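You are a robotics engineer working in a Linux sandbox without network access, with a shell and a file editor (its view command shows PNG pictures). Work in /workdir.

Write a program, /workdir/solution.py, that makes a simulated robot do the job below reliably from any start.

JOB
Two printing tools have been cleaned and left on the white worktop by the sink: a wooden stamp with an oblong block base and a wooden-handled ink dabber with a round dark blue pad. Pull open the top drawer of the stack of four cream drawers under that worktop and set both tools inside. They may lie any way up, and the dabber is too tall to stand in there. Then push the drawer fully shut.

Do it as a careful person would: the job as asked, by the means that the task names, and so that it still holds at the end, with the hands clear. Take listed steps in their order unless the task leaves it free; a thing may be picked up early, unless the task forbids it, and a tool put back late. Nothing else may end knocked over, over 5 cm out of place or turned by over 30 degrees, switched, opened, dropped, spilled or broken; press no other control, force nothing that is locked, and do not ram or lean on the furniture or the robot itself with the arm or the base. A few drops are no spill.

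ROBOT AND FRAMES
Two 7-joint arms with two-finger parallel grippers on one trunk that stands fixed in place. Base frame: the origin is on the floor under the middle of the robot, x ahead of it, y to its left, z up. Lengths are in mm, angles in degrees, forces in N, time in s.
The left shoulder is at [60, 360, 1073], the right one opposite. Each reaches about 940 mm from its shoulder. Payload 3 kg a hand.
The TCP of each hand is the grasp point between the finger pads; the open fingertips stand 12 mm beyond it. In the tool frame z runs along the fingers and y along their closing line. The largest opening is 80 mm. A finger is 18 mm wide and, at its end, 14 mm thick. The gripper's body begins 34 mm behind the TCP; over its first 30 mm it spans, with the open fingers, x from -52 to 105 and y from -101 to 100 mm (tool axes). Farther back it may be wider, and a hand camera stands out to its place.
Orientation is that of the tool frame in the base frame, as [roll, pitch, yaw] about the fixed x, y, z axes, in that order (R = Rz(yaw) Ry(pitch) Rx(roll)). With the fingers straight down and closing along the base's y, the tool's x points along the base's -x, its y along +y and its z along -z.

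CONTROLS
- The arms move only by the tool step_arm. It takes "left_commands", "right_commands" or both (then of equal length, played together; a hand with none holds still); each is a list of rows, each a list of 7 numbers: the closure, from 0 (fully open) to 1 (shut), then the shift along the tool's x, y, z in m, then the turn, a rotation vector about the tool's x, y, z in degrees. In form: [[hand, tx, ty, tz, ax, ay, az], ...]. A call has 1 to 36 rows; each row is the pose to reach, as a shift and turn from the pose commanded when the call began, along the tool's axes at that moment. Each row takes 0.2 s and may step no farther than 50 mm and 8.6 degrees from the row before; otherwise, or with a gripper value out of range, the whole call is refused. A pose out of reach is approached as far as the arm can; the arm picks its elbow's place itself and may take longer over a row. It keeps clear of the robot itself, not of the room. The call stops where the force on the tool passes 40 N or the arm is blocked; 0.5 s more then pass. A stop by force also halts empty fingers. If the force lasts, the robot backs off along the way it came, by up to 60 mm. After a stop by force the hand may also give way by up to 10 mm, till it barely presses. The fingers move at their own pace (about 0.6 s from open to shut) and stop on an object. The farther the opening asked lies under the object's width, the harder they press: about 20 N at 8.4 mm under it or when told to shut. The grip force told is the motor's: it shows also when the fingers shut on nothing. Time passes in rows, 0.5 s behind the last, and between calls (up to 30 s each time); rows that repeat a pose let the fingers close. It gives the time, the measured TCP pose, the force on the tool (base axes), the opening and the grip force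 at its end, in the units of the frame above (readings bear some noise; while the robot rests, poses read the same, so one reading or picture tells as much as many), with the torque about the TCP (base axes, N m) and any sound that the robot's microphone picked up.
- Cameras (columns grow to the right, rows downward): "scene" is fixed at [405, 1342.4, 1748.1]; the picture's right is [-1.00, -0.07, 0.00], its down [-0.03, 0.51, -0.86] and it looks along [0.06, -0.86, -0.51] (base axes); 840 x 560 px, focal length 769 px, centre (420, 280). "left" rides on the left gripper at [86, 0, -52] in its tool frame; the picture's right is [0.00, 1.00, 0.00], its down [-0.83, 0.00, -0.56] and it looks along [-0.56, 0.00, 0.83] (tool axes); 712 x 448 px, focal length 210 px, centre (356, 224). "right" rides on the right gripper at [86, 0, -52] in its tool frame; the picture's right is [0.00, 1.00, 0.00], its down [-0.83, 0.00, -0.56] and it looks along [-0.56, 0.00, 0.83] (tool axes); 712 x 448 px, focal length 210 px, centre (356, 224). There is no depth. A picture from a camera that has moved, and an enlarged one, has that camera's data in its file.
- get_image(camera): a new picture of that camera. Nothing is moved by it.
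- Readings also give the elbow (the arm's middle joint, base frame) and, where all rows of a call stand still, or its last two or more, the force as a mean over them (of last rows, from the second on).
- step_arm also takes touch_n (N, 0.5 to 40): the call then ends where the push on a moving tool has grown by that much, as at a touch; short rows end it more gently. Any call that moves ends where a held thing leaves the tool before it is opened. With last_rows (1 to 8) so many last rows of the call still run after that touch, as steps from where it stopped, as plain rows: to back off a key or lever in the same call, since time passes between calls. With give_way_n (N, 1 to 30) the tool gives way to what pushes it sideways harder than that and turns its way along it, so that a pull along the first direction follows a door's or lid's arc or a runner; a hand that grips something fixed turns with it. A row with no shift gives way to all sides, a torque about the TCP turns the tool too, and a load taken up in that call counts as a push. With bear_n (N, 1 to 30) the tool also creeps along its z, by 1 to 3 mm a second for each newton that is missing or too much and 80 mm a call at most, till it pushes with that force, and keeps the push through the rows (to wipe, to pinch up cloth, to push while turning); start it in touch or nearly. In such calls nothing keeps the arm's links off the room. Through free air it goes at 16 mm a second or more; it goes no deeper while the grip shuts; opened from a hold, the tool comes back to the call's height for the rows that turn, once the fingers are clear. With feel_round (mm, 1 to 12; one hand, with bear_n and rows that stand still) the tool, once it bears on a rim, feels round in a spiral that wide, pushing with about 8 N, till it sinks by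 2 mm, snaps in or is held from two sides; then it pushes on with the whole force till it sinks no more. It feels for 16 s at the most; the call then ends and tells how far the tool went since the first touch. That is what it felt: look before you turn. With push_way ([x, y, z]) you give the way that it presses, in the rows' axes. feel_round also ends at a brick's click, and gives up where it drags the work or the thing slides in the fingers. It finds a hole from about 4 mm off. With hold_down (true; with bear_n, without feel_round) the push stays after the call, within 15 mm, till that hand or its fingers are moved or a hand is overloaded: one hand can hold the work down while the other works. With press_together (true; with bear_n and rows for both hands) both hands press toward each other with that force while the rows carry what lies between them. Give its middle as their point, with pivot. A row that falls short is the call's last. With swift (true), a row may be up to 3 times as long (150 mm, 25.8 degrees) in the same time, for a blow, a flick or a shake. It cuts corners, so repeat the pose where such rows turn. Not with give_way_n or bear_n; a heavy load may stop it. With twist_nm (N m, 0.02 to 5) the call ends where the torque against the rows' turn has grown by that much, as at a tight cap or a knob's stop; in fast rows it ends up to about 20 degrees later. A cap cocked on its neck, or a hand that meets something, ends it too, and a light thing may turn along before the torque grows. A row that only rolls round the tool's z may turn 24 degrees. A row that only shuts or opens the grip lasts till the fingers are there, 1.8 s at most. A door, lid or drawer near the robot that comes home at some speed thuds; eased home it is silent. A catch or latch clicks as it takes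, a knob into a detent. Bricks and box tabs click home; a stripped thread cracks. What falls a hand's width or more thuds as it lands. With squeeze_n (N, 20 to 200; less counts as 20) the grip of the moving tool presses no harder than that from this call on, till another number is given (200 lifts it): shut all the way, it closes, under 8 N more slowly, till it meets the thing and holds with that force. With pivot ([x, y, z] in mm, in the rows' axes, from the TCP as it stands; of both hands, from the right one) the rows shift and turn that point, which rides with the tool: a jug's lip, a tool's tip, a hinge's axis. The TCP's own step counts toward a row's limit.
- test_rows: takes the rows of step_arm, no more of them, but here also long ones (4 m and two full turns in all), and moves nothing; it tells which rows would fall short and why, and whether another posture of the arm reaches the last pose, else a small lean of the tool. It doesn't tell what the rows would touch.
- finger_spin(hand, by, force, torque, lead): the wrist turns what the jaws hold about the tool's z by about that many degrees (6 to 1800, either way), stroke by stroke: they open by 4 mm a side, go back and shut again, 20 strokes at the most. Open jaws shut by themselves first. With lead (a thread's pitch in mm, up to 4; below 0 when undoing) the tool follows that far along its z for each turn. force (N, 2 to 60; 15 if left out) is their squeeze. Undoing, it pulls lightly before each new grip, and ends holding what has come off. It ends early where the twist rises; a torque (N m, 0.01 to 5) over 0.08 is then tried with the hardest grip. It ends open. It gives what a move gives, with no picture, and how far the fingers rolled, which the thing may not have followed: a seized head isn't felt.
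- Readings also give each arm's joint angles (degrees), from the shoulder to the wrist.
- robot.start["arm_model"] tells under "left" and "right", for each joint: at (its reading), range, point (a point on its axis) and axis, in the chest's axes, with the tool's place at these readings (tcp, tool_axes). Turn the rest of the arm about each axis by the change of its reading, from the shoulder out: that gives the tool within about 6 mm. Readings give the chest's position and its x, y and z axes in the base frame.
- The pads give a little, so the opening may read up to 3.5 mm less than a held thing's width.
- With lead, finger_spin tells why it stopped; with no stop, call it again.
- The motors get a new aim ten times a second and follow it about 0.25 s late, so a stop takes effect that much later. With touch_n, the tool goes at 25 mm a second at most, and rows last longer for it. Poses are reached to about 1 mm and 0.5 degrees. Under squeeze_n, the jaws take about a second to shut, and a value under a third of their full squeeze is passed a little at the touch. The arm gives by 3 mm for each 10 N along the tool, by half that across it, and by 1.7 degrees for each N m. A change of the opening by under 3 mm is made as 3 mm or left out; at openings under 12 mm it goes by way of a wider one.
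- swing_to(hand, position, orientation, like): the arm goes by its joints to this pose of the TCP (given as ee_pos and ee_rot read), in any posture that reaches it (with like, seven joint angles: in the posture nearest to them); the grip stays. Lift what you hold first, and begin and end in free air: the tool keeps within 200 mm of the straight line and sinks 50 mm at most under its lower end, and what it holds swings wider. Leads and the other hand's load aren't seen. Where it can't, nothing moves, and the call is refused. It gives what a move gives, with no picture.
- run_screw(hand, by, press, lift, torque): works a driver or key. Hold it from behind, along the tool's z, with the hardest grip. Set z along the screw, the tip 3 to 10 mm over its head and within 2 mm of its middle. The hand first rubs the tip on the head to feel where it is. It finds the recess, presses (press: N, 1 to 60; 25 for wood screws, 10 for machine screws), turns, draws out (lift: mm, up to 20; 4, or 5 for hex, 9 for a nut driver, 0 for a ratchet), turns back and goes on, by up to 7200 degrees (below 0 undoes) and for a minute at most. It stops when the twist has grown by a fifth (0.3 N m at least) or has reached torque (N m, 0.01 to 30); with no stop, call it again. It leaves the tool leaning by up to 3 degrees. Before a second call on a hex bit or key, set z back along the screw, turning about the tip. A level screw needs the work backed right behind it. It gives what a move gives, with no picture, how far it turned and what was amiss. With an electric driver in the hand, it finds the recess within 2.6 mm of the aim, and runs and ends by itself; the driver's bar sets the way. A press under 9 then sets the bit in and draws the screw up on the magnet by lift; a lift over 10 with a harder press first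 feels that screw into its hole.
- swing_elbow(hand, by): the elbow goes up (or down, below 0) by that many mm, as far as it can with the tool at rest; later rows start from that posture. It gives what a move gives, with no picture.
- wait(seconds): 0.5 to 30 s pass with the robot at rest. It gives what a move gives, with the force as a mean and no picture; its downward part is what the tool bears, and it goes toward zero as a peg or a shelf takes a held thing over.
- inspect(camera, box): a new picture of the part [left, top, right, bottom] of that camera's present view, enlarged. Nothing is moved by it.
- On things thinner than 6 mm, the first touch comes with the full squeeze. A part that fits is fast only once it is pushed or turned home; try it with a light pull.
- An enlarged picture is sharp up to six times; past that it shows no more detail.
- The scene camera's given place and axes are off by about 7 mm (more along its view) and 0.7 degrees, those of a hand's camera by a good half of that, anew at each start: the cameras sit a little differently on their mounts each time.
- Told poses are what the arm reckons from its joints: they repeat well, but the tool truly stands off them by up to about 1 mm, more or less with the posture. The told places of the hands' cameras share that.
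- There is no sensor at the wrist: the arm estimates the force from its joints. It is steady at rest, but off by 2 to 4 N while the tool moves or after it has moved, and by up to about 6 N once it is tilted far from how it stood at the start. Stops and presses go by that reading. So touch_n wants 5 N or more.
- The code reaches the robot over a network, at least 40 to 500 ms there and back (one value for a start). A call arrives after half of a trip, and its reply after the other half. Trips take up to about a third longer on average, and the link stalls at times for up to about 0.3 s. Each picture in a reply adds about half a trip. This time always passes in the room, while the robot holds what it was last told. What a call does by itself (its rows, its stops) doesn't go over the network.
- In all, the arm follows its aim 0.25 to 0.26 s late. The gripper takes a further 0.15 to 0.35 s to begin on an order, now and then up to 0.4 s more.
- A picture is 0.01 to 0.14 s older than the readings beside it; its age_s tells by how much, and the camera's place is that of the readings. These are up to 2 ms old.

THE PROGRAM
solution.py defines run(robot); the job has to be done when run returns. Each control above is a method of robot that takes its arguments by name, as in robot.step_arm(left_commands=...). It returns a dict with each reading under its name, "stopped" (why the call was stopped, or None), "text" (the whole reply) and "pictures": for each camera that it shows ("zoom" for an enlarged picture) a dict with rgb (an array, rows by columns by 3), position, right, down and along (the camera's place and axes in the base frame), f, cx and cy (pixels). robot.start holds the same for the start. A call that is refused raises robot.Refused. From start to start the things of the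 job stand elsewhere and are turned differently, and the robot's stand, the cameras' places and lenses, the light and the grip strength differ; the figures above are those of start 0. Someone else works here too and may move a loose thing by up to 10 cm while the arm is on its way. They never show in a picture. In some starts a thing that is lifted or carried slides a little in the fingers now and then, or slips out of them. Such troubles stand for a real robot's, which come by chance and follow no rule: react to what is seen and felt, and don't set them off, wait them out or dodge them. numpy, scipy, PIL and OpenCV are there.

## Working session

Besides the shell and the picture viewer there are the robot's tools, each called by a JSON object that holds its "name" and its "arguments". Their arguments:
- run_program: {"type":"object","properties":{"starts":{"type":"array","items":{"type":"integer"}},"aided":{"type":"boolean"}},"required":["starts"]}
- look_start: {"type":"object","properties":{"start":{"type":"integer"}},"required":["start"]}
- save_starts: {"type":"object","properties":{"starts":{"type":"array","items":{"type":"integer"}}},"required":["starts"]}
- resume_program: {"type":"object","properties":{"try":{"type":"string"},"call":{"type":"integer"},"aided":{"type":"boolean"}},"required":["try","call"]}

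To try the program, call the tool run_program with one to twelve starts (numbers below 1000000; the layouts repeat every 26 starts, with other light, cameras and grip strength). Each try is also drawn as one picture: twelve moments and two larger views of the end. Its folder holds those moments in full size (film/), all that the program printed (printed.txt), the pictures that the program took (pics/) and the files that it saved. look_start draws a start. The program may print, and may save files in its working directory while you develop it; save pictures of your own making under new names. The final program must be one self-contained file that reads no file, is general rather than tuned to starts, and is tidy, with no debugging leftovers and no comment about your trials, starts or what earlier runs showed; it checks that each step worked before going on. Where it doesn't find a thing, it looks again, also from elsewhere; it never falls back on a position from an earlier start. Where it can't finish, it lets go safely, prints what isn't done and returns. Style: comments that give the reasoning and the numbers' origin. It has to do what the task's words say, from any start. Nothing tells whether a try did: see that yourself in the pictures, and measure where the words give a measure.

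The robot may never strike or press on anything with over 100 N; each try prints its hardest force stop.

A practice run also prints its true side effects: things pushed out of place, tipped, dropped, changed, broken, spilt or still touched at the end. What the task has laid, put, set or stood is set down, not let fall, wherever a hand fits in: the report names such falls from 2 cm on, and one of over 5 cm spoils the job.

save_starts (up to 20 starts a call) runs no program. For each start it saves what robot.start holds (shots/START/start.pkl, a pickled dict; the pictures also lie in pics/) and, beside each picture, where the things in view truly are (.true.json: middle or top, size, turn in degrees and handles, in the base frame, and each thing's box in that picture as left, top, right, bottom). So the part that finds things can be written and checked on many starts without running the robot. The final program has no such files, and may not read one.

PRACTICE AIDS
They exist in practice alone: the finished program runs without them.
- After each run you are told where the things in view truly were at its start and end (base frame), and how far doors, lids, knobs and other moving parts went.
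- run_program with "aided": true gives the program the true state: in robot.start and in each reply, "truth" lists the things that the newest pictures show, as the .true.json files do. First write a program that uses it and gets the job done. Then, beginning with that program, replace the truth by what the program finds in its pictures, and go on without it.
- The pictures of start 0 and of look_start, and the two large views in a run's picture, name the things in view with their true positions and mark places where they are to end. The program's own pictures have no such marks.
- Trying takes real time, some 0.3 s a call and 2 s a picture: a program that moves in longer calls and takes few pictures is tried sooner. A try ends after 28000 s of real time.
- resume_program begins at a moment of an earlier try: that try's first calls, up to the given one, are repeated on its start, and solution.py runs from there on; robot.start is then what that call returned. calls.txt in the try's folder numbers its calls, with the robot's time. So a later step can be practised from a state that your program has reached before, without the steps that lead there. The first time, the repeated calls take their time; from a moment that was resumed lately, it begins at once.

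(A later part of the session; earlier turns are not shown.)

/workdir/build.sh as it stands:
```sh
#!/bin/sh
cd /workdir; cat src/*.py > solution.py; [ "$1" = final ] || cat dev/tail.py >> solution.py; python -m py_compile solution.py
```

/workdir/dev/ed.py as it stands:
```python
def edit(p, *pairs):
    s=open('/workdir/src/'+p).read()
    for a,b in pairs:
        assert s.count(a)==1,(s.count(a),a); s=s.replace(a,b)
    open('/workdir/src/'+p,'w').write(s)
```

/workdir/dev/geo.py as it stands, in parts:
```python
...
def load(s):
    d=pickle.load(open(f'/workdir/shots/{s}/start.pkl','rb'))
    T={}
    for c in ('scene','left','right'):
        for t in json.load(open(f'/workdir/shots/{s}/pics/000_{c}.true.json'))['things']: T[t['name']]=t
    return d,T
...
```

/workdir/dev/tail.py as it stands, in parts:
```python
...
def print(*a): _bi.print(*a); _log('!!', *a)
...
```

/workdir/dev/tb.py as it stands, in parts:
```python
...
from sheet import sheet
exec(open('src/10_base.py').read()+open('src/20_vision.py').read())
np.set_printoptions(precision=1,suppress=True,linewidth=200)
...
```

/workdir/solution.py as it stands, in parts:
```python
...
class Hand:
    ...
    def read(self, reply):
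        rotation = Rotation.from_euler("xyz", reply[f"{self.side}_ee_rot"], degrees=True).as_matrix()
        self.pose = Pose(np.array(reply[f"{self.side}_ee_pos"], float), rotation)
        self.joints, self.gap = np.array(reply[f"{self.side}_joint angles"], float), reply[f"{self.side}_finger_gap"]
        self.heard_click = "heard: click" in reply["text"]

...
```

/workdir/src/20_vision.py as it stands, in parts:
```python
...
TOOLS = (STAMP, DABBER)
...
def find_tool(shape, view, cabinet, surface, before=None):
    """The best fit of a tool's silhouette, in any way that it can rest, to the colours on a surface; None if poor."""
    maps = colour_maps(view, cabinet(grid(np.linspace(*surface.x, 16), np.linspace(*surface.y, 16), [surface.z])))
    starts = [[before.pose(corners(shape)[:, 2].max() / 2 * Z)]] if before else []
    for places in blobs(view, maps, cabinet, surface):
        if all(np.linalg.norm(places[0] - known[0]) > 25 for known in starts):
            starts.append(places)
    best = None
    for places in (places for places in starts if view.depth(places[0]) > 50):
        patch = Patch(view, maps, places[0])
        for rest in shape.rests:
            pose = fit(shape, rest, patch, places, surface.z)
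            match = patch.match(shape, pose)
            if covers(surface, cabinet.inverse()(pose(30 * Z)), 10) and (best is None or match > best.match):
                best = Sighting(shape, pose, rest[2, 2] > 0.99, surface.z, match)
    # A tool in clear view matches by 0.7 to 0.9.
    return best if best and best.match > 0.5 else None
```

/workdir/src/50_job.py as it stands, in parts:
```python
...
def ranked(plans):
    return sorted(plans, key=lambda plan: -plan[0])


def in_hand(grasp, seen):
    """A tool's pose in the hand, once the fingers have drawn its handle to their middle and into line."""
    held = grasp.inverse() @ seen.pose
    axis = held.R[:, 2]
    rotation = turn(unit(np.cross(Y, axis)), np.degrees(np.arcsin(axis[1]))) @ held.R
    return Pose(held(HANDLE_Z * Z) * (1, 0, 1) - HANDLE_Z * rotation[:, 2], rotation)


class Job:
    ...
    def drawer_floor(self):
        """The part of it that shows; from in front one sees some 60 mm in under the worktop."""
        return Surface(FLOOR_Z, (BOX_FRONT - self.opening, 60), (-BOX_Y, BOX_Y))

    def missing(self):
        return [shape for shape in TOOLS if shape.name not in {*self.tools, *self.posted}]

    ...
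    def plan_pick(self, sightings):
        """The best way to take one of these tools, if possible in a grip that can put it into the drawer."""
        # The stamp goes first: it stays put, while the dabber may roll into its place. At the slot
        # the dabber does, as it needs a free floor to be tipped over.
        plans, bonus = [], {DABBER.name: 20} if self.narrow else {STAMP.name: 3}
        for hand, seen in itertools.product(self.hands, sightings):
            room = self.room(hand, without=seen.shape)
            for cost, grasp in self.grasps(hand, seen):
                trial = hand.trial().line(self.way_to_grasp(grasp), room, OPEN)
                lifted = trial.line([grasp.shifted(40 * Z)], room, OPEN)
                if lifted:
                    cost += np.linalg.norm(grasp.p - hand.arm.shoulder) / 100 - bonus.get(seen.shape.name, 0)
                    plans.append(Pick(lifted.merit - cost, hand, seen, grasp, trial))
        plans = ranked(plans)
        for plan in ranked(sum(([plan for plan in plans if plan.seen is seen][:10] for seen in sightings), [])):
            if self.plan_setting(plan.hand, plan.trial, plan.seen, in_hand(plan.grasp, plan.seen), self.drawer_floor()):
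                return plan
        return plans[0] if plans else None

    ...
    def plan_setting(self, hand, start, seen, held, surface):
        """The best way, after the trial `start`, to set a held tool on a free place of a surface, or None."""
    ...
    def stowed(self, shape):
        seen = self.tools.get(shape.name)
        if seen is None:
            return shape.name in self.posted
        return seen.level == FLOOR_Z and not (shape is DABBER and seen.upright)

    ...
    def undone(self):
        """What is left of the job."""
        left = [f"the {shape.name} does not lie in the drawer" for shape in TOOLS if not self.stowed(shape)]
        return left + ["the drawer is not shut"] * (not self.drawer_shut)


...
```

```bash
cd /workdir && python - <<'EOF'
import glob, json, numpy as np, collections
for s in range(26):
    T={}
    for f in glob.glob(f'shots/{s}/pics/*.true.json'):
        d=json.load(open(f))
        things = d if isinstance(d,list) else d.get('things', d)
        for t in things: T[t['name']]=t
    if not T: print(s,'none'); continue
    dr=T.get('top sink unit drawer')
    if dr is None: print(s, list(T)); continue
    h=np.array(dr['handles'][0]); c=np.array(dr['centre']); a=(c-h)[:2]; a/=np.linalg.norm(a); R=np.array([[a[0],-a[1]],[a[1],a[0]]])
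    out=[]
    for n,t in T.items():
        if 'drawer' in n or 'door' in n or 'centre' not in t: continue
        p=(np.array(t['centre'])[:2]-h[:2])@R
        if -100<p[0]<700 and -400<p[1]<500: out.append(f"{n[:9]} {p[0]:.0f},{p[1]:.0f}")
    print(s, '; '.join(sorted(out)))
EOF
grep -n -E "^> |^!!" runs/027_start1066/log.txt | cut -c1-200
```

```text
0 ink dabbe 320,-165; thank you 193,-17
1 ink dabbe 79,-162; thank you 242,7
2 ink dabbe 221,-220; thank you 132,-7
3 ink dabbe 45,-87; thank you 152,60
4 ink dabbe 26,-211; plastic c 368,77; thank you 29,56; washing-u 498,-153
5 ink dabbe 170,-52; thank you 27,193
6 ink dabbe 120,-230; plastic c 458,32; thank you 234,-103
7 ink dabbe 304,-117; plastic c 458,112; thank you 257,-30
8 ink dabbe 191,-45; thank you 69,159; washing-u 498,-153
9 ink dabbe 316,-163; thank you 206,138
10 ink dabbe 49,-166; thank you 27,-80
11 ink dabbe 244,188; thank you 331,216
12 ink dabbe 121,7; thank you 31,129
13 ink dabbe 247,-43; thank you 357,231
14 ink dabbe 179,-46; plastic c 458,-1; thank you 142,126; washing-u 498,-153
15 ink dabbe 347,21; thank you 216,127; washing-u 499,-153
16 ink dabbe 243,-23; thank you 264,84
17 ink dabbe 146,-85; thank you 122,202
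18 ink dabbe 244,-139; thank you 198,124
19 ink dabbe 149,-56; plastic c 352,77; thank you 87,181
20 ink dabbe 99,115; plastic c 381,77; thank you 162,218
21 ink dabbe 103,-4; thank you 194,60
22 ink dabbe 68,-221; plastic c 388,77; thank you 48,-33
23 ink dabbe 163,-36; thank you 197,274
24 ink dabbe 207,-135; thank you 232,67
25 ink dabbe 83,-224; thank you 41,94
1:> cabinet (array([552.1, 118.9,   0. ]), np.float64(0.25)) true bar at [ -0.1   4.1 805. ]
6:> cabinet (array([552.1, 117.4,   0. ]), np.float64(0.3)) true bar at [ -0.1   5.6 805. ]
7:> find1 stamp z910: c[193.3 -14.3 945. ] up True m 0.84 err [ 0.5 -1.9  0. ] tilt 0
8:> find2 ink dabber z910: c[ 322.7 -163.8  957.5] up True m 0.75 err [ 3.7 -2.7  0.5] tilt 0
9:> find3 ink dabber z910: c[ 322.7 -163.8  957.5] up True m 0.75 err [ 3.7 -2.7  0.5] tilt 0
12:> plan_slides 19.2s (86, 95, 'right', (0, 0, 44), array([  9.9, -13.9,  45.6, 136. , -59.7,  37.4,  11.2]), 300)
32:> plan_setting 2.4s (22, '[192.7 -14.2 994. ] head -0 tilt 15', '[-60.  85. 835.] head 0 tilt 15', '[-60.  85. 815.] head 0 tilt 15')
33:> plan_pick 23.2s (20, 'left', 'stamp', '[193.3 -14.3 959. ] head 0 tilt 15')
36:> find4 stamp z910: c[192.6 -13.1 945. ] up True m 0.88 err [-0.2 -0.7  0. ] tilt 0
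39:> find5 stamp z910: c[192.6 -12.4 945. ] up True m 0.89 err [-0.2  0.   0. ] tilt 0
43:!! INJECT stamp drawer
45:> plan_setting 1.2s (22, '[192.5 -11.8 993.7] head 0 tilt 15', '[-60.  -85.  833.3] head 0 tilt 15', '[-60.  -85.  813.3] head 0 tilt 15')
50:!! Looking again: injected slip.
57:> find6 stamp z910: None 
60:> find7 stamp z910: None 
63:> find8 stamp z910: None 
66:> find9 stamp z768: c[-56.3 -88.5 803. ] up True m 0.83 err [ 1.3 -4.4  1. ] tilt 0
68:> plan_setting 0.2s (20, '[ 322.6 -163.8 1005. ] head -0 tilt 45', '[-120.    85.   831.4] head 0 tilt -15', '[-99.4  85.  787. ] head 0 tilt -15')
69:> plan_pick 3.6s (16, 'right', 'ink dabber', '[ 322.7 -163.8  970. ] head 0 tilt 45')
72:> find10 ink dabber z910: c[ 317.7 -160.7  957.5] up True m 0.87 err [-1.3  0.3  0.5] tilt 0
75:> find11 ink dabber z910: c[ 319.2 -160.8  957.5] up True m 0.89 err [0.2 0.3 0.5] tilt 0
79:!! INJECT ink dabber top
85:!! Looking again: injected slip.
94:> find12 ink dabber z910: None 
97:> find13 ink dabber z910: None 
100:> find14 ink dabber z910: None 
103:> find15 ink dabber z768: None 
106:> find16 ink dabber z768: None 
109:> find17 ink dabber z768: None 
111:> plan_slides 2.0s (11, 18, 'right', (0, 0, 44), array([-38.9,  36.7, 110. , 133.6, -91.7,  77.6,  20.8]), 0)
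130:!! Not done: the ink dabber does not lie in the drawer.
```

```bash
cd /workdir && cat > /tmp/e.py <<'EOF'
import sys; sys.path.insert(0,'/workdir/dev')
from ed import edit
edit('50_job.py',
('''        left = [f"the {shape.name} does not lie in the drawer" for shape in TOOLS if not self.stowed(shape)]
''','''        left = [f"the {shape.name} {'was not found' if shape in self.missing() else 'is not put away'}"
                for shape in TOOLS if not self.stowed(shape)]
'''))
edit('20_vision.py',
('''    # A tool in clear view matches by 0.7 to 0.9.
''','''    # Blur and shading cost even a true fit up to 0.3.
'''))
EOF
python /tmp/e.py && ./build.sh final && python - <<'EOF'
import sys; sys.path.insert(0,'/workdir')
import solution as S
# namedtuples that hold arrays: does `in` work on them?
for lst in ([S.STAMP],[S.DABBER],[S.STAMP,S.DABBER],[]):
    print([sh in lst for sh in S.TOOLS])
EOF
python - <<'EOF'
import ast,collections,re
src=open('/workdir/solution.py').read(); t=ast.parse(src)
names=[n.name for n in ast.walk(t) if isinstance(n,(ast.FunctionDef,ast.ClassDef))]
names+=[x.id for n in t.body if isinstance(n,ast.Assign) for tg in n.targets for x in ast.walk(tg) if isinstance(x,ast.Name)]
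print([n for n in set(names) if len(re.findall(r'\b'+n+r'\b',src))<2 and not n.startswith('__')])
EOF
grep -n -i -E "start[s ]|trial|run[s ]|debug|print" solution.py | grep -E "#|\"\"\"|print" | cut -c1-170
```

```text
[True, False]
[False, True]
[True, True]
[False, False]
['run']
26:# the middle of the shut top drawer's bar, x runs into the cabinet, y to the left, z up.
485:        # The forearm runs along the fifth axis, which passes the elbow at 82 mm.
489:        # Toward the wrist it runs off to one side along the sixth axis; the arms are mirror images in this.
634:        """Run rows. True if they ended at the touch asked for; any other early end is trouble."""
658:        """Go back to the start of a way, from wherever on it the hand is."""
708:# Joint angles from which the search for a posture at the bar starts: elbow up, wrist flipped,
814:                    print(f"Trying another way home: {trouble}.")
926:        """The trial, then the drawer slid from one opening to another."""
1027:                print(f"At the drawer: {trouble}.")
1177:        """The best way, after the trial `start`, to set a held tool on a free place of a surface, or None."""
1222:        """The way, after the trial `start`, to pass a held tool in at the drawer's left side; None if there is none."""
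1292:            print(f"Looking again: {trouble}.")
1344:            print(f"Giving up: {trouble}.")
1346:    print(f"Not done: {'; '.join(undone)}." if undone else "Done: both tools are in the drawer and it is shut.")
```

```bash
cd /workdir && grep -n -i "motion" src/*.py | cut -c1-160; sed -i -E 's/\bTrial\b/Motion/g; s/\btrial\b/motion/g' src/*.py dev/inject.py dev/tp2.py dev/tail.py && ./build.sh final && awk 'length > 120 {print FILENAME":"FNR": "length": "$0}' src/*.py
```

```text
src/10_base.py:8:Every motion is picked from a list of candidates by trying it on a model of the arms and the room
src/30_model.py:129:    """A motion tried on the model, with its least clearance and its least slack in a joint."""
src/30_model.py:132:        # More than 15 mm or 20 degrees to spare makes a motion no better.
src/30_model.py:154:        """This motion, then straight lines through the poses. The load is balls in the tool frame."""
src/30_model.py:168:        """This motion, then all joints at once. A swing is fast, so it gets 20 mm more room."""
src/50_job.py:28:# A way to take a tool: the hand, the tool's sighting, the grasp, and that motion as tried.
src/50_job.py:425: 121:             if self.plan_setting(plan.hand, plan.motion, plan.seen, in_hand(plan.grasp, plan.seen), self.drawer_floor()):
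src/50_job.py:522: 121:         """The way, after the motion `start`, to pass a held tool in at the drawer's left side; None if there is none."""
```

```bash
cd /workdir && cat > /tmp/e.py <<'EOF'
import sys; sys.path.insert(0,'/workdir/dev')
from ed import edit
edit('50_job.py',
('''            if self.plan_setting(plan.hand, plan.motion, plan.seen, in_hand(plan.grasp, plan.seen), self.drawer_floor()):
''','''            held = in_hand(plan.grasp, plan.seen)
            if self.plan_setting(plan.hand, plan.motion, plan.seen, held, self.drawer_floor()):
'''),
('''to pass a held tool in at the drawer's left side; None if there is none."""''','''to pass a held tool in at the drawer's left side, or None."""'''),
('''        plans = ranked(plans)
        for plan in ranked(sum(([plan for plan in plans if plan.seen is seen][:10] for seen in sightings), [])):
''','''        plans = ranked(plans)
        # Trying the way into the drawer takes a second or so, so only each tool's ten best grasps get that.
        for plan in ranked(sum(([plan for plan in plans if plan.seen is seen][:10] for seen in sightings), [])):
'''))
EOF
python /tmp/e.py && ./build.sh final && awk 'length > 120' solution.py; tail -15 solution.py; wc -l solution.py; md5sum solution.py; cp solution.py dev/solution_v21.py
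```

```text
        left = [f"the {shape.name} {'was not found' if shape in self.missing() else 'is not put away'}"
                for shape in TOOLS if not self.stowed(shape)]
        return left + ["the drawer is not shut"] * (not self.drawer_shut)


def run(robot):
    job = Job(robot)
    for steps in ((job.find_the_things, job.open_drawer, job.stow_tools), (job.leave,)):
        try:
            for step in steps:
                step()
        except Trouble as trouble:
            print(f"Giving up: {trouble}.")
    undone = job.undone()
    print(f"Not done: {'; '.join(undone)}." if undone else "Done: both tools are in the drawer and it is shut.")
1348 solution.py
5d79e5151465f470c9f16777d8f328a1  solution.py
```

{"name": "run_program", "arguments": {"starts": [112,113,114,115,116,117,118,119,120,121,122,123]}}

```text
start 112: the program ran to its end; ended at 207 s after 78 calls; force stops 0; side effects: none; picture: runs/028_start112/film.png
truly, at the start (base frame, mm): top sink unit drawer middle [738.0, 23.0, 788.0], slid to 0.0 (shut 0.0, open 455.0); thank you stamp middle [571.0, 182.0, 945.0], turned -138.0 degrees; ink dabber middle [693.0, -22.0, 957.0], turned 65.0 degrees; washing-up liquid middle [1000.0, -130.0, 1022.0], turned -90.0 degrees
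truly, at the end (base frame, mm): top sink unit drawer middle [738.0, 23.0, 788.0], slid to 0.0 (shut 0.0, open 455.0); thank you stamp middle [736.0, -63.0, 802.0], turned -138.0 degrees; ink dabber middle [651.0, 105.0, 786.0], turned 94.0 degrees
truly, parts that move: top sink unit drawer slides from 0 (shut) to 455 (open) mm: 0 at the start, 0 to 293.2 on the way, 0 at the end; second sink unit drawer slides from 0 (shut) to 455 (open) mm: 0 at the start, 0 to 0 on the way, 0 at the end; third sink unit drawer slides from 0 (shut) to 455 (open) mm: 0 at the start, 0 to 0 on the way, 0 at the end
Done: both tools are in the drawer and it is shut.

start 113: the program ran to its end; ended at 222 s after 79 calls; force stops 0; side effects: none; picture: runs/028_start113/film.png
truly, at the start (base frame, mm): top sink unit drawer middle [739.0, -127.0, 788.0], slid to 0.0 (shut 0.0, open 455.0); thank you stamp middle [708.0, 11.0, 945.0], turned -153.0 degrees; ink dabber middle [818.0, -290.0, 957.0], turned -48.0 degrees
truly, at the end (base frame, mm): top sink unit drawer middle [739.0, -127.0, 788.0], slid to 0.0 (shut 0.0, open 455.0); thank you stamp middle [737.0, -43.0, 802.0], turned -148.0 degrees; ink dabber middle [654.0, -213.0, 786.0], turned -98.0 degrees
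truly, parts that move: top sink unit drawer slides from 0 (shut) to 455 (open) mm: 0 at the start, 0 to 296.1 on the way, 0 at the end; second sink unit drawer slides from 0 (shut) to 455 (open) mm: 0 at the start, 0 to 0 on the way, 0 at the end; third sink unit drawer slides from 0 (shut) to 455 (open) mm: 0 at the start, 0 to 0 on the way, 0 at the end
Done: both tools are in the drawer and it is shut.

start 114: the program ran to its end; ended at 244 s after 86 calls; force stops 0; side effects: none; picture: runs/028_start114/film.png
truly, at the start (base frame, mm): top sink unit drawer middle [738.0, 73.0, 788.0], slid to 0.0 (shut 0.0, open 455.0); thank you stamp middle [529.0, -7.0, 945.0], turned 57.0 degrees; ink dabber middle [551.0, -93.0, 957.0], turned 71.0 degrees; washing-up liquid middle [1000.0, -80.0, 1022.0], turned -90.0 degrees; plastic cup middle [960.0, 23.0, 952.0], turned 90.0 degrees
truly, at the end (base frame, mm): top sink unit drawer middle [738.0, 73.0, 788.0], slid to 0.0 (shut 0.0, open 455.0); thank you stamp middle [724.0, -13.0, 802.0], turned 102.0 degrees; ink dabber middle [653.0, 155.0, 786.0], turned 94.0 degrees
truly, parts that move: top sink unit drawer slides from 0 (shut) to 455 (open) mm: 0 at the start, 0 to 296.4 on the way, 0 at the end; second sink unit drawer slides from 0 (shut) to 455 (open) mm: 0 at the start, 0 to 0 on the way, 0 at the end; third sink unit drawer slides from 0 (shut) to 455 (open) mm: 0 at the start, 0 to 0 on the way, 0 at the end
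Looking again: the ink dabber is 94 mm from where it was seen.
Done: both tools are in the drawer and it is shut.

start 115: the program ran to its end; ended at 242 s after 80 calls; force stops 0; side effects: none; picture: runs/028_start115/film.png
truly, at the start (base frame, mm): top sink unit drawer middle [788.0, -177.0, 788.0], slid to 0.0 (shut 0.0, open 455.0); thank you stamp middle [883.0, 39.0, 945.0], turned 1.0 degrees; ink dabber middle [796.0, 11.0, 957.0], turned -126.0 degrees
truly, at the end (base frame, mm): top sink unit drawer middle [788.0, -177.0, 788.0], slid to 0.0 (shut 0.0, open 455.0); thank you stamp middle [787.0, -101.0, 802.0], turned 47.0 degrees
truly, parts that move: top sink unit drawer slides from 0 (shut) to 455 (open) mm: 0 at the start, 0 to 295.4 on the way, 0 at the end; second sink unit drawer slides from 0 (shut) to 455 (open) mm: 0 at the start, 0 to 0 on the way, 0 at the end; third sink unit drawer slides from 0 (shut) to 455 (open) mm: 0 at the start, 0 to 0 on the way, 0 at the end; tap lever turns from 0 (shut) to 40 (open) degrees: -0 at the start, -0 to -0 on the way, -0 at the end; tap spout turns from 0 (shut) to 60 (open) degrees: 0 at the start, 0 to 0 on the way, 0 at the end
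Done: both tools are in the drawer and it is shut.

start 116: the program ran to its end; ended at 223 s after 79 calls; force stops 0; side effects: none; picture: runs/028_start116/film.png
truly, at the start (base frame, mm): top sink unit drawer middle [788.0, -27.0, 788.0], slid to 0.0 (shut 0.0, open 455.0); thank you stamp middle [583.0, 102.0, 945.0], turned 81.0 degrees; ink dabber middle [673.0, -20.0, 957.0], turned -77.0 degrees
truly, at the end (base frame, mm): top sink unit drawer middle [788.0, -27.0, 788.0], slid to 0.0 (shut 0.0, open 455.0); thank you stamp middle [773.0, -112.0, 802.0], turned 81.0 degrees; ink dabber middle [727.0, 60.0, 786.0], turned -92.0 degrees
truly, parts that move: top sink unit drawer slides from 0 (shut) to 455 (open) mm: 0 at the start, 0 to 297.1 on the way, 0 at the end; second sink unit drawer slides from 0 (shut) to 455 (open) mm: 0 at the start, 0 to 0 on the way, 0 at the end; third sink unit drawer slides from 0 (shut) to 455 (open) mm: 0 at the start, 0 to 0 on the way, 0 at the end
Done: both tools are in the drawer and it is shut.

start 117: the program ran to its end; ended at 253 s after 79 calls; force stops 0; side effects: none; picture: runs/028_start117/film.png
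truly, at the start (base frame, mm): top sink unit drawer middle [739.0, -127.0, 788.0], slid to 0.0 (shut 0.0, open 455.0); thank you stamp middle [859.0, 104.0, 945.0], turned -70.0 degrees; ink dabber middle [749.0, -170.0, 957.0], turned 58.0 degrees; plastic cup middle [960.0, 86.0, 952.0], turned 90.0 degrees
truly, at the end (base frame, mm): top sink unit drawer middle [739.0, -127.0, 788.0], slid to 0.0 (shut 0.0, open 455.0); thank you stamp middle [737.0, -216.0, 802.0], turned -102.0 degrees; ink dabber middle [649.0, -216.0, 786.0], turned 95.0 degrees
truly, parts that move: top sink unit drawer slides from 0 (shut) to 455 (open) mm: 0 at the start, 0 to 294 on the way, 0 at the end; second sink unit drawer slides from 0 (shut) to 455 (open) mm: 0 at the start, 0 to 0 on the way, 0 at the end; third sink unit drawer slides from 0 (shut) to 455 (open) mm: 0 at the start, 0 to 0 on the way, 0 at the end; tap lever turns from 0 (shut) to 40 (open) degrees: -0 at the start, -0 to -0 on the way, -0 at the end; tap spout turns from 0 (shut) to 60 (open) degrees: 0 at the start, 0 to 0 on the way, 0 at the end
Done: both tools are in the drawer and it is shut.

start 118: the program ran to its end; ended at 220 s after 79 calls; force stops 0; side effects: none; picture: runs/028_start118/film.png
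truly, at the start (base frame, mm): top sink unit drawer middle [738.0, 23.0, 788.0], slid to 0.0 (shut 0.0, open 455.0); thank you stamp middle [644.0, 149.0, 945.0], turned 160.0 degrees; ink dabber middle [681.0, -23.0, 957.0], turned -119.0 degrees; washing-up liquid middle [1000.0, -130.0, 1022.0], turned -90.0 degrees
truly, at the end (base frame, mm): top sink unit drawer middle [738.0, 23.0, 788.0], slid to -0.0 (shut 0.0, open 455.0); thank you stamp middle [722.0, -61.0, 802.0], turned 130.0 degrees; ink dabber middle [654.0, 108.0, 786.0], turned -85.0 degrees
truly, parts that move: top sink unit drawer slides from 0 (shut) to 455 (open) mm: 0 at the start, 0 to 296.7 on the way, -0 at the end; second sink unit drawer slides from 0 (shut) to 455 (open) mm: 0 at the start, 0 to 0 on the way, 0 at the end; third sink unit drawer slides from 0 (shut) to 455 (open) mm: 0 at the start, 0 to 0 on the way, 0 at the end
Done: both tools are in the drawer and it is shut.

start 119: the program ran to its end; ended at 96 s after 37 calls; force stops 0; side effects: none; picture: runs/028_start119/film.png
truly, at the start (base frame, mm): top sink unit drawer middle [503.0, -541.0, 788.0], slid to 0.0 (shut 0.0, open 455.0); thank you stamp middle [578.0, -437.0, 945.0], turned -77.0 degrees; ink dabber middle [596.0, -605.0, 957.0], turned -48.0 degrees; washing-up liquid middle [580.0, -835.0, 1022.0], turned -135.0 degrees
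truly, at the end (base frame, mm): top sink unit drawer middle [503.0, -541.0, 788.0], slid to 0.0 (shut 0.0, open 455.0); thank you stamp middle [578.0, -437.0, 945.0], turned -77.0 degrees; ink dabber middle [596.0, -605.0, 957.0], turned -48.0 degrees
truly, parts that move: top sink unit drawer slides from 0 (shut) to 455 (open) mm: 0 at the start, 0 to 80.3 on the way, 0 at the end; second sink unit drawer slides from 0 (shut) to 455 (open) mm: 0 at the start, 0 to 0 on the way, 0 at the end; third sink unit drawer slides from 0 (shut) to 455 (open) mm: 0 at the start, 0 to 0 on the way, 0 at the end
Giving up: the drawer meets the robot's platform after 80 mm, and the tools do not fit through the 22 mm that this leaves open.
Not done: the stamp is not put away; the ink dabber is not put away.

start 120: the program ran to its end; ended at 223 s after 79 calls; force stops 0; side effects: none; picture: runs/028_start120/film.png
truly, at the start (base frame, mm): top sink unit drawer middle [788.0, -77.0, 788.0], slid to 0.0 (shut 0.0, open 455.0); thank you stamp middle [816.0, 7.0, 945.0], turned -89.0 degrees; ink dabber middle [795.0, -100.0, 957.0], turned -121.0 degrees
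truly, at the end (base frame, mm): top sink unit drawer middle [788.0, -77.0, 788.0], slid to -0.0 (shut 0.0, open 455.0); thank you stamp middle [788.0, -162.0, 802.0], turned -120.0 degrees; ink dabber middle [701.0, -162.0, 786.0], turned -86.0 degrees
truly, parts that move: top sink unit drawer slides from 0 (shut) to 455 (open) mm: 0 at the start, 0 to 295.5 on the way, -0 at the end; second sink unit drawer slides from 0 (shut) to 455 (open) mm: 0 at the start, 0 to 0 on the way, 0 at the end; third sink unit drawer slides from 0 (shut) to 455 (open) mm: 0 at the start, 0 to 0 on the way, 0 at the end
Done: both tools are in the drawer and it is shut.

start 121: the program ran to its end; ended at 216 s after 78 calls; force stops 0; side effects: none; picture: runs/028_start121/film.png
truly, at the start (base frame, mm): top sink unit drawer middle [838.0, -127.0, 788.0], slid to 0.0 (shut 0.0, open 455.0); thank you stamp middle [724.0, 75.0, 945.0], turned -47.0 degrees; ink dabber middle [748.0, -212.0, 957.0], turned -38.0 degrees
truly, at the end (base frame, mm): top sink unit drawer middle [838.0, -127.0, 788.0], slid to 0.0 (shut 0.0, open 455.0); thank you stamp middle [822.0, -214.0, 802.0], turned -77.0 degrees; ink dabber middle [750.0, -45.0, 786.0], turned -98.0 degrees
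truly, parts that move: top sink unit drawer slides from 0 (shut) to 455 (open) mm: 0 at the start, 0 to 295.1 on the way, 0 at the end; second sink unit drawer slides from 0 (shut) to 455 (open) mm: 0 at the start, 0 to 0 on the way, 0 at the end; third sink unit drawer slides from 0 (shut) to 455 (open) mm: 0 at the start, 0 to 0 on the way, 0 at the end
Done: both tools are in the drawer and it is shut.

start 122: the program ran to its end; ended at 251 s after 89 calls; force stops 0; side effects: none; picture: runs/028_start122/film.png
truly, at the start (base frame, mm): top sink unit drawer middle [538.0, -506.0, 788.0], slid to 0.0 (shut 0.0, open 455.0); thank you stamp middle [599.0, -391.0, 945.0], turned -55.0 degrees; ink dabber middle [445.0, -610.0, 957.0], turned -104.0 degrees; washing-up liquid middle [615.0, -799.0, 1022.0], turned -135.0 degrees; plastic cup middle [793.0, -565.0, 952.0], turned 45.0 degrees
truly, at the end (base frame, mm): top sink unit drawer middle [538.0, -506.0, 788.0], slid to 0.0 (shut 0.0, open 455.0); thank you stamp middle [580.0, -333.0, 783.0], turned 41.0 degrees
truly, parts that move: top sink unit drawer slides from 0 (shut) to 455 (open) mm: 0 at the start, 0 to 94.9 on the way, 0 at the end; second sink unit drawer slides from 0 (shut) to 455 (open) mm: 0 at the start, 0 to 0 on the way, 0 at the end; third sink unit drawer slides from 0 (shut) to 455 (open) mm: 0 at the start, 0 to 0 on the way, 0 at the end
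Done: both tools are in the drawer and it is shut.

start 123: the program ran to its end; ended at 230 s after 79 calls; force stops 0; side effects: none; picture: runs/028_start123/film.png
truly, at the start (base frame, mm): top sink unit drawer middle [738.0, -77.0, 788.0], slid to 0.0 (shut 0.0, open 455.0); thank you stamp middle [589.0, 104.0, 945.0], turned -156.0 degrees; ink dabber middle [651.0, -133.0, 957.0], turned -162.0 degrees; plastic cup middle [854.0, 0.0, 952.0], turned 90.0 degrees
truly, at the end (base frame, mm): top sink unit drawer middle [738.0, -77.0, 788.0], slid to -0.0 (shut 0.0, open 455.0); thank you stamp middle [737.0, -163.0, 802.0], turned -157.0 degrees; ink dabber middle [650.0, 7.0, 786.0], turned -70.0 degrees
truly, parts that move: top sink unit drawer slides from 0 (shut) to 455 (open) mm: 0 at the start, 0 to 297 on the way, -0 at the end; second sink unit drawer slides from 0 (shut) to 455 (open) mm: 0 at the start, 0 to 0 on the way, 0 at the end; third sink unit drawer slides from 0 (shut) to 455 (open) mm: 0 at the start, 0 to 0 on the way, 0 at the end
Done: both tools are in the drawer and it is shut.
```

View /workdir/runs/028_start115/film.png

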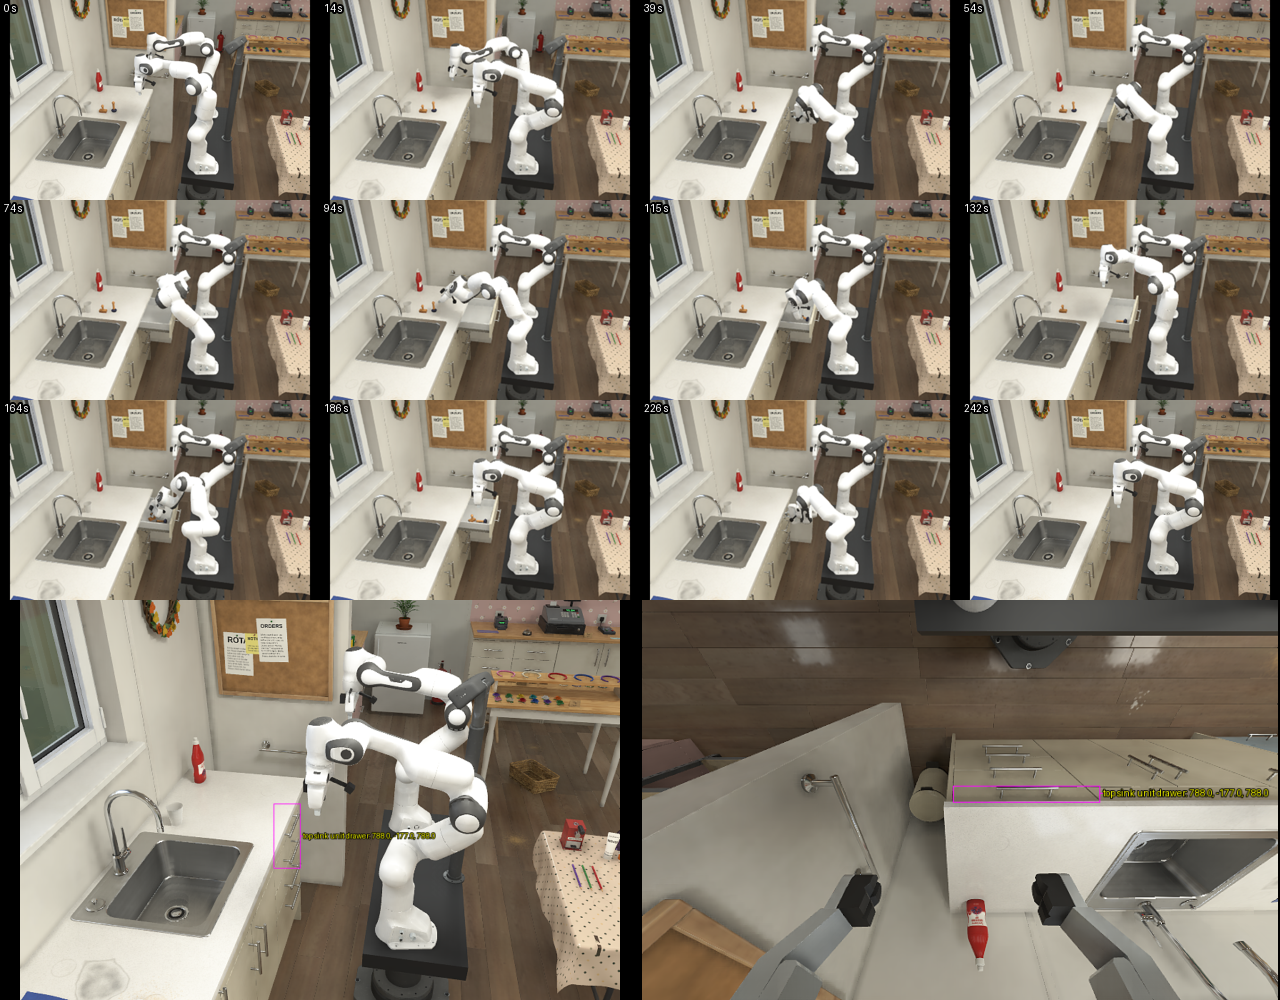

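View /workdir/runs/028_start122/film.png

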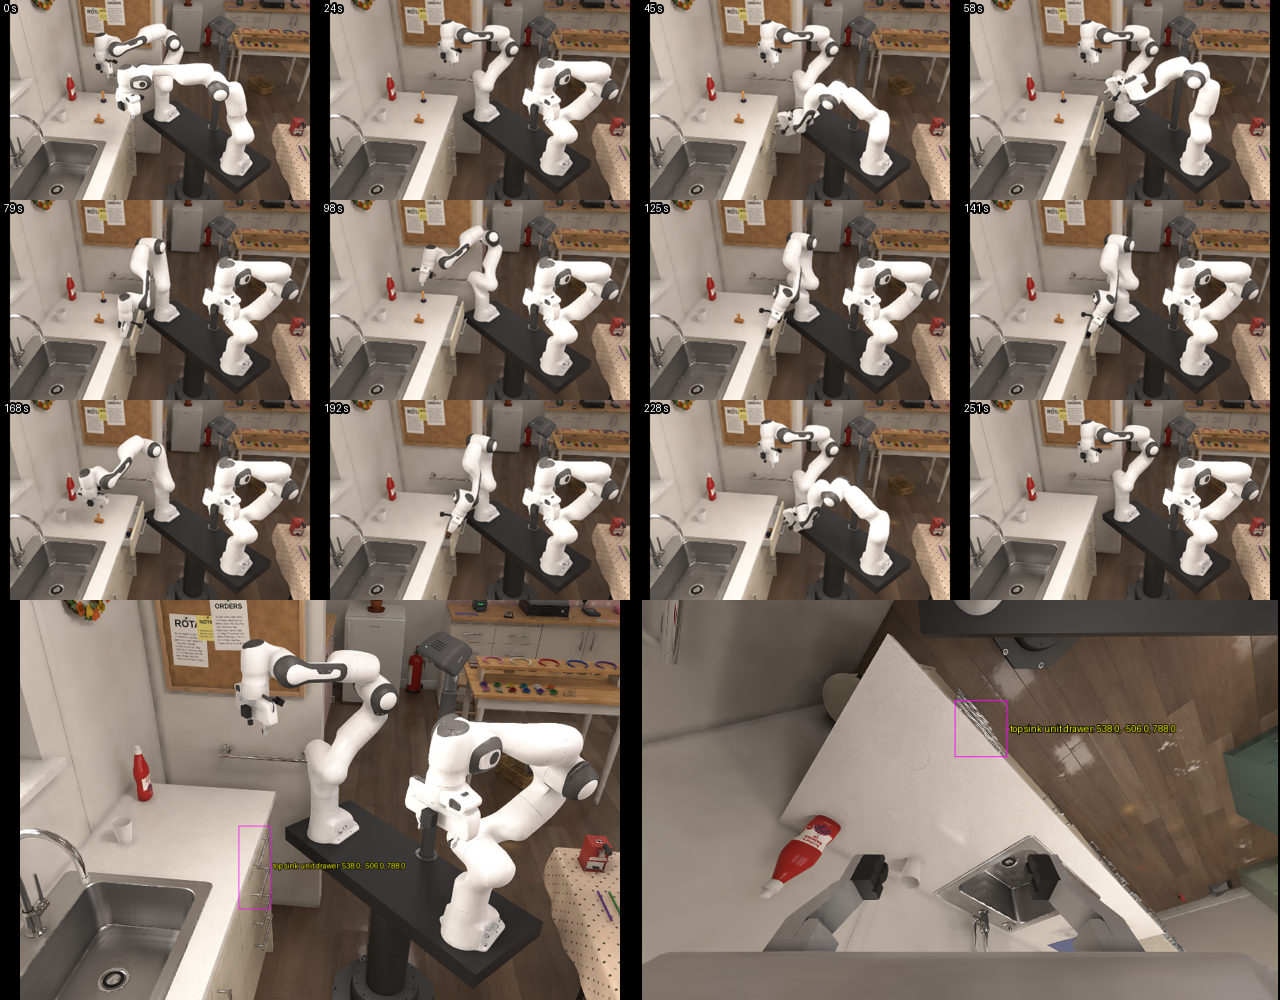

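{"name": "run_program", "arguments": {"starts": [124,125,126,127,128,129,130,131,132,133,134,135]}}

```text
start 124: the program ran to its end; ended at 98 s after 37 calls; force stops 0; side effects: none; picture: runs/029_start124/film.png
truly, at the start (base frame, mm): top sink unit drawer middle [503.0, -541.0, 788.0], slid to 0.0 (shut 0.0, open 455.0); thank you stamp middle [605.0, -334.0, 945.0], turned 150.0 degrees; ink dabber middle [487.0, -363.0, 957.0], turned -177.0 degrees; plastic cup middle [660.0, -589.0, 952.0], turned 45.0 degrees
truly, at the end (base frame, mm): top sink unit drawer middle [503.0, -541.0, 788.0], slid to 0.1 (shut 0.0, open 455.0); thank you stamp middle [605.0, -334.0, 945.0], turned 150.0 degrees; ink dabber middle [487.0, -363.0, 957.0], turned -177.0 degrees
truly, parts that move: top sink unit drawer slides from 0 (shut) to 455 (open) mm: 0 at the start, 0 to 80.1 on the way, 0.1 at the end; second sink unit drawer slides from 0 (shut) to 455 (open) mm: 0 at the start, 0 to 0 on the way, 0 at the end; third sink unit drawer slides from 0 (shut) to 455 (open) mm: 0 at the start, 0 to 0 on the way, 0 at the end
Giving up: the drawer meets the robot's platform after 80 mm, and the tools do not fit through the 22 mm that this leaves open.
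Not done: the stamp is not put away; the ink dabber is not put away.

start 125: the program ran to its end; ended at 219 s after 79 calls; force stops 0; side effects: none; picture: runs/029_start125/film.png
truly, at the start (base frame, mm): top sink unit drawer middle [838.0, -27.0, 788.0], slid to 0.0 (shut 0.0, open 455.0); thank you stamp middle [796.0, 33.0, 945.0], turned 86.0 degrees; ink dabber middle [705.0, -31.0, 957.0], turned -58.0 degrees
truly, at the end (base frame, mm): top sink unit drawer middle [838.0, -27.0, 788.0], slid to 0.0 (shut 0.0, open 455.0); thank you stamp middle [838.0, 58.0, 802.0], turned 86.0 degrees; ink dabber middle [754.0, -110.0, 786.0], turned -95.0 degrees
truly, parts that move: top sink unit drawer slides from 0 (shut) to 455 (open) mm: 0 at the start, 0 to 296.4 on the way, 0 at the end; second sink unit drawer slides from 0 (shut) to 455 (open) mm: 0 at the start, 0 to 0 on the way, 0 at the end; third sink unit drawer slides from 0 (shut) to 455 (open) mm: 0 at the start, 0 to 0 on the way, 0 at the end
Done: both tools are in the drawer and it is shut.

start 126: the program ran to its end; ended at 233 s after 79 calls; force stops 0; side effects: none; picture: runs/029_start126/film.png
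truly, at the start (base frame, mm): top sink unit drawer middle [788.0, -77.0, 788.0], slid to 0.0 (shut 0.0, open 455.0); thank you stamp middle [600.0, -110.0, 945.0], turned -154.0 degrees; ink dabber middle [620.0, -298.0, 957.0], turned -147.0 degrees; plastic cup middle [940.0, 0.0, 952.0], turned 90.0 degrees
truly, at the end (base frame, mm): top sink unit drawer middle [788.0, -77.0, 788.0], slid to 0.0 (shut 0.0, open 455.0); thank you stamp middle [788.0, -168.0, 802.0], turned -154.0 degrees; ink dabber middle [703.0, 1.0, 786.0], turned -86.0 degrees
truly, parts that move: top sink unit drawer slides from 0 (shut) to 455 (open) mm: 0 at the start, 0 to 296.7 on the way, 0 at the end; second sink unit drawer slides from 0 (shut) to 455 (open) mm: 0 at the start, 0 to 0 on the way, 0 at the end; third sink unit drawer slides from 0 (shut) to 455 (open) mm: 0 at the start, 0 to 0 on the way, 0 at the end
Done: both tools are in the drawer and it is shut.

start 127: the program ran to its end; ended at 253 s after 87 calls; force stops 0; side effects: none; picture: runs/029_start127/film.png
truly, at the start (base frame, mm): top sink unit drawer middle [839.0, -127.0, 788.0], slid to 0.0 (shut 0.0, open 455.0); thank you stamp middle [799.0, 147.0, 945.0], turned 145.0 degrees; ink dabber middle [765.0, -163.0, 957.0], turned 42.0 degrees; plastic cup middle [960.0, -50.0, 952.0], turned 90.0 degrees
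truly, at the end (base frame, mm): top sink unit drawer middle [838.0, -127.0, 788.0], slid to 0.1 (shut 0.0, open 455.0); thank you stamp middle [817.0, -214.0, 802.0], turned 115.0 degrees; ink dabber middle [750.0, -43.0, 786.0], turned 98.0 degrees
truly, parts that move: top sink unit drawer slides from 0 (shut) to 455 (open) mm: 0 at the start, 0 to 294.5 on the way, 0.1 at the end; second sink unit drawer slides from 0 (shut) to 455 (open) mm: 0 at the start, 0 to 0 on the way, 0 at the end; third sink unit drawer slides from 0 (shut) to 455 (open) mm: 0 at the start, 0 to 0 on the way, 0 at the end; tap spout turns from 0 (shut) to 60 (open) degrees: 0 at the start, 0 to 0 on the way, 0 at the end; tap lever turns from 0 (shut) to 40 (open) degrees: -0 at the start, -0 to -0 on the way, -0 at the end
Looking again: the ink dabber is 76 mm from where it was seen.
Done: both tools are in the drawer and it is shut.

start 128: the program ran to its end; ended at 243 s after 87 calls; force stops 0; side effects: none; picture: runs/029_start128/film.png
truly, at the start (base frame, mm): thank you stamp middle [734.0, 90.0, 945.0], turned -152.0 degrees; ink dabber middle [709.0, -112.0, 957.0], turned 68.0 degrees
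truly, at the end (base frame, mm): top sink unit drawer middle [738.0, 23.0, 788.0], slid to 0.0 (shut 0.0, open 455.0); thank you stamp middle [723.0, -63.0, 802.0], turned -152.0 degrees; ink dabber middle [655.0, 109.0, 786.0], turned 92.0 degrees
truly, parts that move: top sink unit drawer slides from 0 (shut) to 455 (open) mm: 296.9 at the start, 0 to 297.2 on the way, 0 at the end
Looking again: the ink dabber is 62 mm from where it was seen.
Done: both tools are in the drawer and it is shut.

start 129: the program ran to its end; ended at 222 s after 80 calls; force stops 0; side effects: none; picture: runs/029_start129/film.png
truly, at the start (base frame, mm): top sink unit drawer middle [753.0, 362.0, 788.0], slid to 0.0 (shut 0.0, open 455.0); thank you stamp middle [548.0, 289.0, 945.0], turned -64.0 degrees; ink dabber middle [804.0, 95.0, 957.0], turned -144.0 degrees
truly, at the end (base frame, mm): top sink unit drawer middle [753.0, 362.0, 788.0], slid to -0.0 (shut 0.0, open 455.0); thank you stamp middle [802.0, 293.0, 802.0], turned -93.0 degrees; ink dabber middle [618.0, 346.0, 786.0], turned 91.0 degrees
truly, parts that move: top sink unit drawer slides from 0 (shut) to 455 (open) mm: 0 at the start, 0 to 297.7 on the way, -0 at the end; second sink unit drawer slides from 0 (shut) to 455 (open) mm: 0 at the start, 0 to 0 on the way, 0 at the end; third sink unit drawer slides from 0 (shut) to 455 (open) mm: 0 at the start, 0 to 0 on the way, 0 at the end
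Done: both tools are in the drawer and it is shut.

start 130: the program ran to its end; ended at 229 s after 86 calls; force stops 0; side effects: none; picture: runs/029_start130/film.png
truly, at the start (base frame, mm): top sink unit drawer middle [788.0, 123.0, 788.0], slid to 0.0 (shut 0.0, open 455.0); thank you stamp middle [745.0, 106.0, 945.0], turned 147.0 degrees; ink dabber middle [872.0, -42.0, 957.0], turned 164.0 degrees; washing-up liquid middle [1050.0, -30.0, 1022.0], turned -90.0 degrees
truly, at the end (base frame, mm): top sink unit drawer middle [788.0, 123.0, 788.0], slid to 0.0 (shut 0.0, open 455.0); thank you stamp middle [769.0, 39.0, 802.0], turned 148.0 degrees; ink dabber middle [697.0, 209.0, 786.0], turned 47.0 degrees
truly, parts that move: top sink unit drawer slides from 0 (shut) to 455 (open) mm: 0 at the start, 0 to 294.7 on the way, 0 at the end; second sink unit drawer slides from 0 (shut) to 455 (open) mm: 0 at the start, 0 to 0 on the way, 0 at the end; third sink unit drawer slides from 0 (shut) to 455 (open) mm: 0 at the start, 0 to 0 on the way, 0 at the end
Looking again: the ink dabber is 27 mm from where it was seen.
Done: both tools are in the drawer and it is shut.

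start 131: the program ran to its end; ended at 222 s after 77 calls; force stops 0; side effects: none; picture: runs/029_start131/film.png
truly, at the start (base frame, mm): top sink unit drawer middle [838.0, 73.0, 788.0], slid to 0.0 (shut 0.0, open 455.0); thank you stamp middle [844.0, 80.0, 945.0], turned 42.0 degrees; ink dabber middle [681.0, -89.0, 957.0], turned -79.0 degrees
truly, at the end (base frame, mm): top sink unit drawer middle [838.0, 73.0, 788.0], slid to 0.0 (shut 0.0, open 455.0); thank you stamp middle [838.0, 155.0, 802.0], turned 9.0 degrees; ink dabber middle [753.0, -7.0, 786.0], turned -92.0 degrees
truly, parts that move: top sink unit drawer slides from 0 (shut) to 455 (open) mm: 0 at the start, 0 to 294.9 on the way, 0 at the end; second sink unit drawer slides from 0 (shut) to 455 (open) mm: 0 at the start, 0 to 0 on the way, 0 at the end; third sink unit drawer slides from 0 (shut) to 455 (open) mm: 0 at the start, 0 to 0 on the way, 0 at the end
Done: both tools are in the drawer and it is shut.

start 132: the program ran to its end; ended at 236 s after 78 calls; force stops 0; side effects: none; picture: runs/029_start132/film.png
truly, at the start (base frame, mm): top sink unit drawer middle [788.0, -77.0, 788.0], slid to 0.0 (shut 0.0, open 455.0); thank you stamp middle [684.0, -84.0, 945.0], turned 62.0 degrees; ink dabber middle [773.0, -297.0, 957.0], turned 156.0 degrees
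truly, at the end (base frame, mm): top sink unit drawer middle [788.0, -77.0, 788.0], slid to 0.0 (shut 0.0, open 455.0); thank you stamp middle [789.0, -166.0, 802.0], turned 61.0 degrees; ink dabber middle [704.0, 5.0, 786.0], turned 71.0 degrees
truly, parts that move: top sink unit drawer slides from 0 (shut) to 455 (open) mm: 0 at the start, 0 to 297.3 on the way, 0 at the end; second sink unit drawer slides from 0 (shut) to 455 (open) mm: 0 at the start, 0 to 0 on the way, 0 at the end; third sink unit drawer slides from 0 (shut) to 455 (open) mm: 0 at the start, 0 to 0 on the way, 0 at the end
Done: both tools are in the drawer and it is shut.

start 133: the program ran to its end; ended at 199 s after 78 calls; force stops 0; side effects: none; picture: runs/029_start133/film.png
truly, at the start (base frame, mm): top sink unit drawer middle [788.0, -77.0, 788.0], slid to 0.0 (shut 0.0, open 455.0); thank you stamp middle [704.0, -17.0, 945.0], turned -53.0 degrees; ink dabber middle [597.0, -164.0, 957.0], turned 40.0 degrees
truly, at the end (base frame, mm): top sink unit drawer middle [788.0, -77.0, 788.0], slid to 0.0 (shut 0.0, open 455.0); thank you stamp middle [787.0, 7.0, 802.0], turned -54.0 degrees; ink dabber middle [701.0, -163.0, 786.0], turned 95.0 degrees
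truly, parts that move: top sink unit drawer slides from 0 (shut) to 455 (open) mm: 0 at the start, 0 to 294.6 on the way, 0 at the end; second sink unit drawer slides from 0 (shut) to 455 (open) mm: 0 at the start, 0 to 0 on the way, 0 at the end; third sink unit drawer slides from 0 (shut) to 455 (open) mm: 0 at the start, 0 to 0 on the way, 0 at the end
Done: both tools are in the drawer and it is shut.

start 134: the program ran to its end; ended at 206 s after 78 calls; force stops 0; side effects: none; picture: runs/029_start134/film.png
truly, at the start (base frame, mm): top sink unit drawer middle [738.0, 73.0, 788.0], slid to 0.0 (shut 0.0, open 455.0); thank you stamp middle [531.0, 129.0, 945.0], turned 54.0 degrees; ink dabber middle [528.0, -138.0, 957.0], turned -156.0 degrees; washing-up liquid middle [1000.0, -80.0, 1022.0], turned -90.0 degrees
truly, at the end (base frame, mm): top sink unit drawer middle [738.0, 73.0, 788.0], slid to -0.0 (shut 0.0, open 455.0); thank you stamp middle [736.0, -16.0, 802.0], turned 54.0 degrees; ink dabber middle [653.0, 155.0, 786.0], turned -83.0 degrees
truly, parts that move: top sink unit drawer slides from 0 (shut) to 455 (open) mm: 0 at the start, 0 to 294.2 on the way, -0 at the end; second sink unit drawer slides from 0 (shut) to 455 (open) mm: 0 at the start, 0 to 0 on the way, 0 at the end; third sink unit drawer slides from 0 (shut) to 455 (open) mm: 0 at the start, 0 to 0 on the way, 0 at the end
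Done: both tools are in the drawer and it is shut.

start 135: the program ran to its end; ended at 209 s after 79 calls; force stops 0; side effects: none; picture: runs/029_start135/film.png
truly, at the start (base frame, mm): top sink unit drawer middle [738.0, -77.0, 788.0], slid to 0.0 (shut 0.0, open 455.0); thank you stamp middle [529.0, 116.0, 945.0], turned 27.0 degrees; ink dabber middle [672.0, -129.0, 957.0], turned 97.0 degrees; tap spout middle [952.0, 510.0, 1182.0], turned to 0.0 degrees (shut 0.0, open 60.0)
truly, at the end (base frame, mm): top sink unit drawer middle [738.0, -77.0, 788.0], slid to 0.0 (shut 0.0, open 455.0); thank you stamp middle [737.0, -165.0, 802.0], turned 27.0 degrees; ink dabber middle [650.0, -9.0, 786.0], turned 87.0 degrees
truly, parts that move: top sink unit drawer slides from 0 (shut) to 455 (open) mm: 0 at the start, 0 to 296.2 on the way, 0 at the end; tap spout turns from 0 (shut) to 60 (open) degrees: 0 at the start, 0 to 0 on the way, 0 at the end; second sink unit drawer slides from 0 (shut) to 455 (open) mm: 0 at the start, 0 to 0 on the way, 0 at the end; third sink unit drawer slides from 0 (shut) to 455 (open) mm: 0 at the start, 0 to 0 on the way, 0 at the end
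Done: both tools are in the drawer and it is shut.
```

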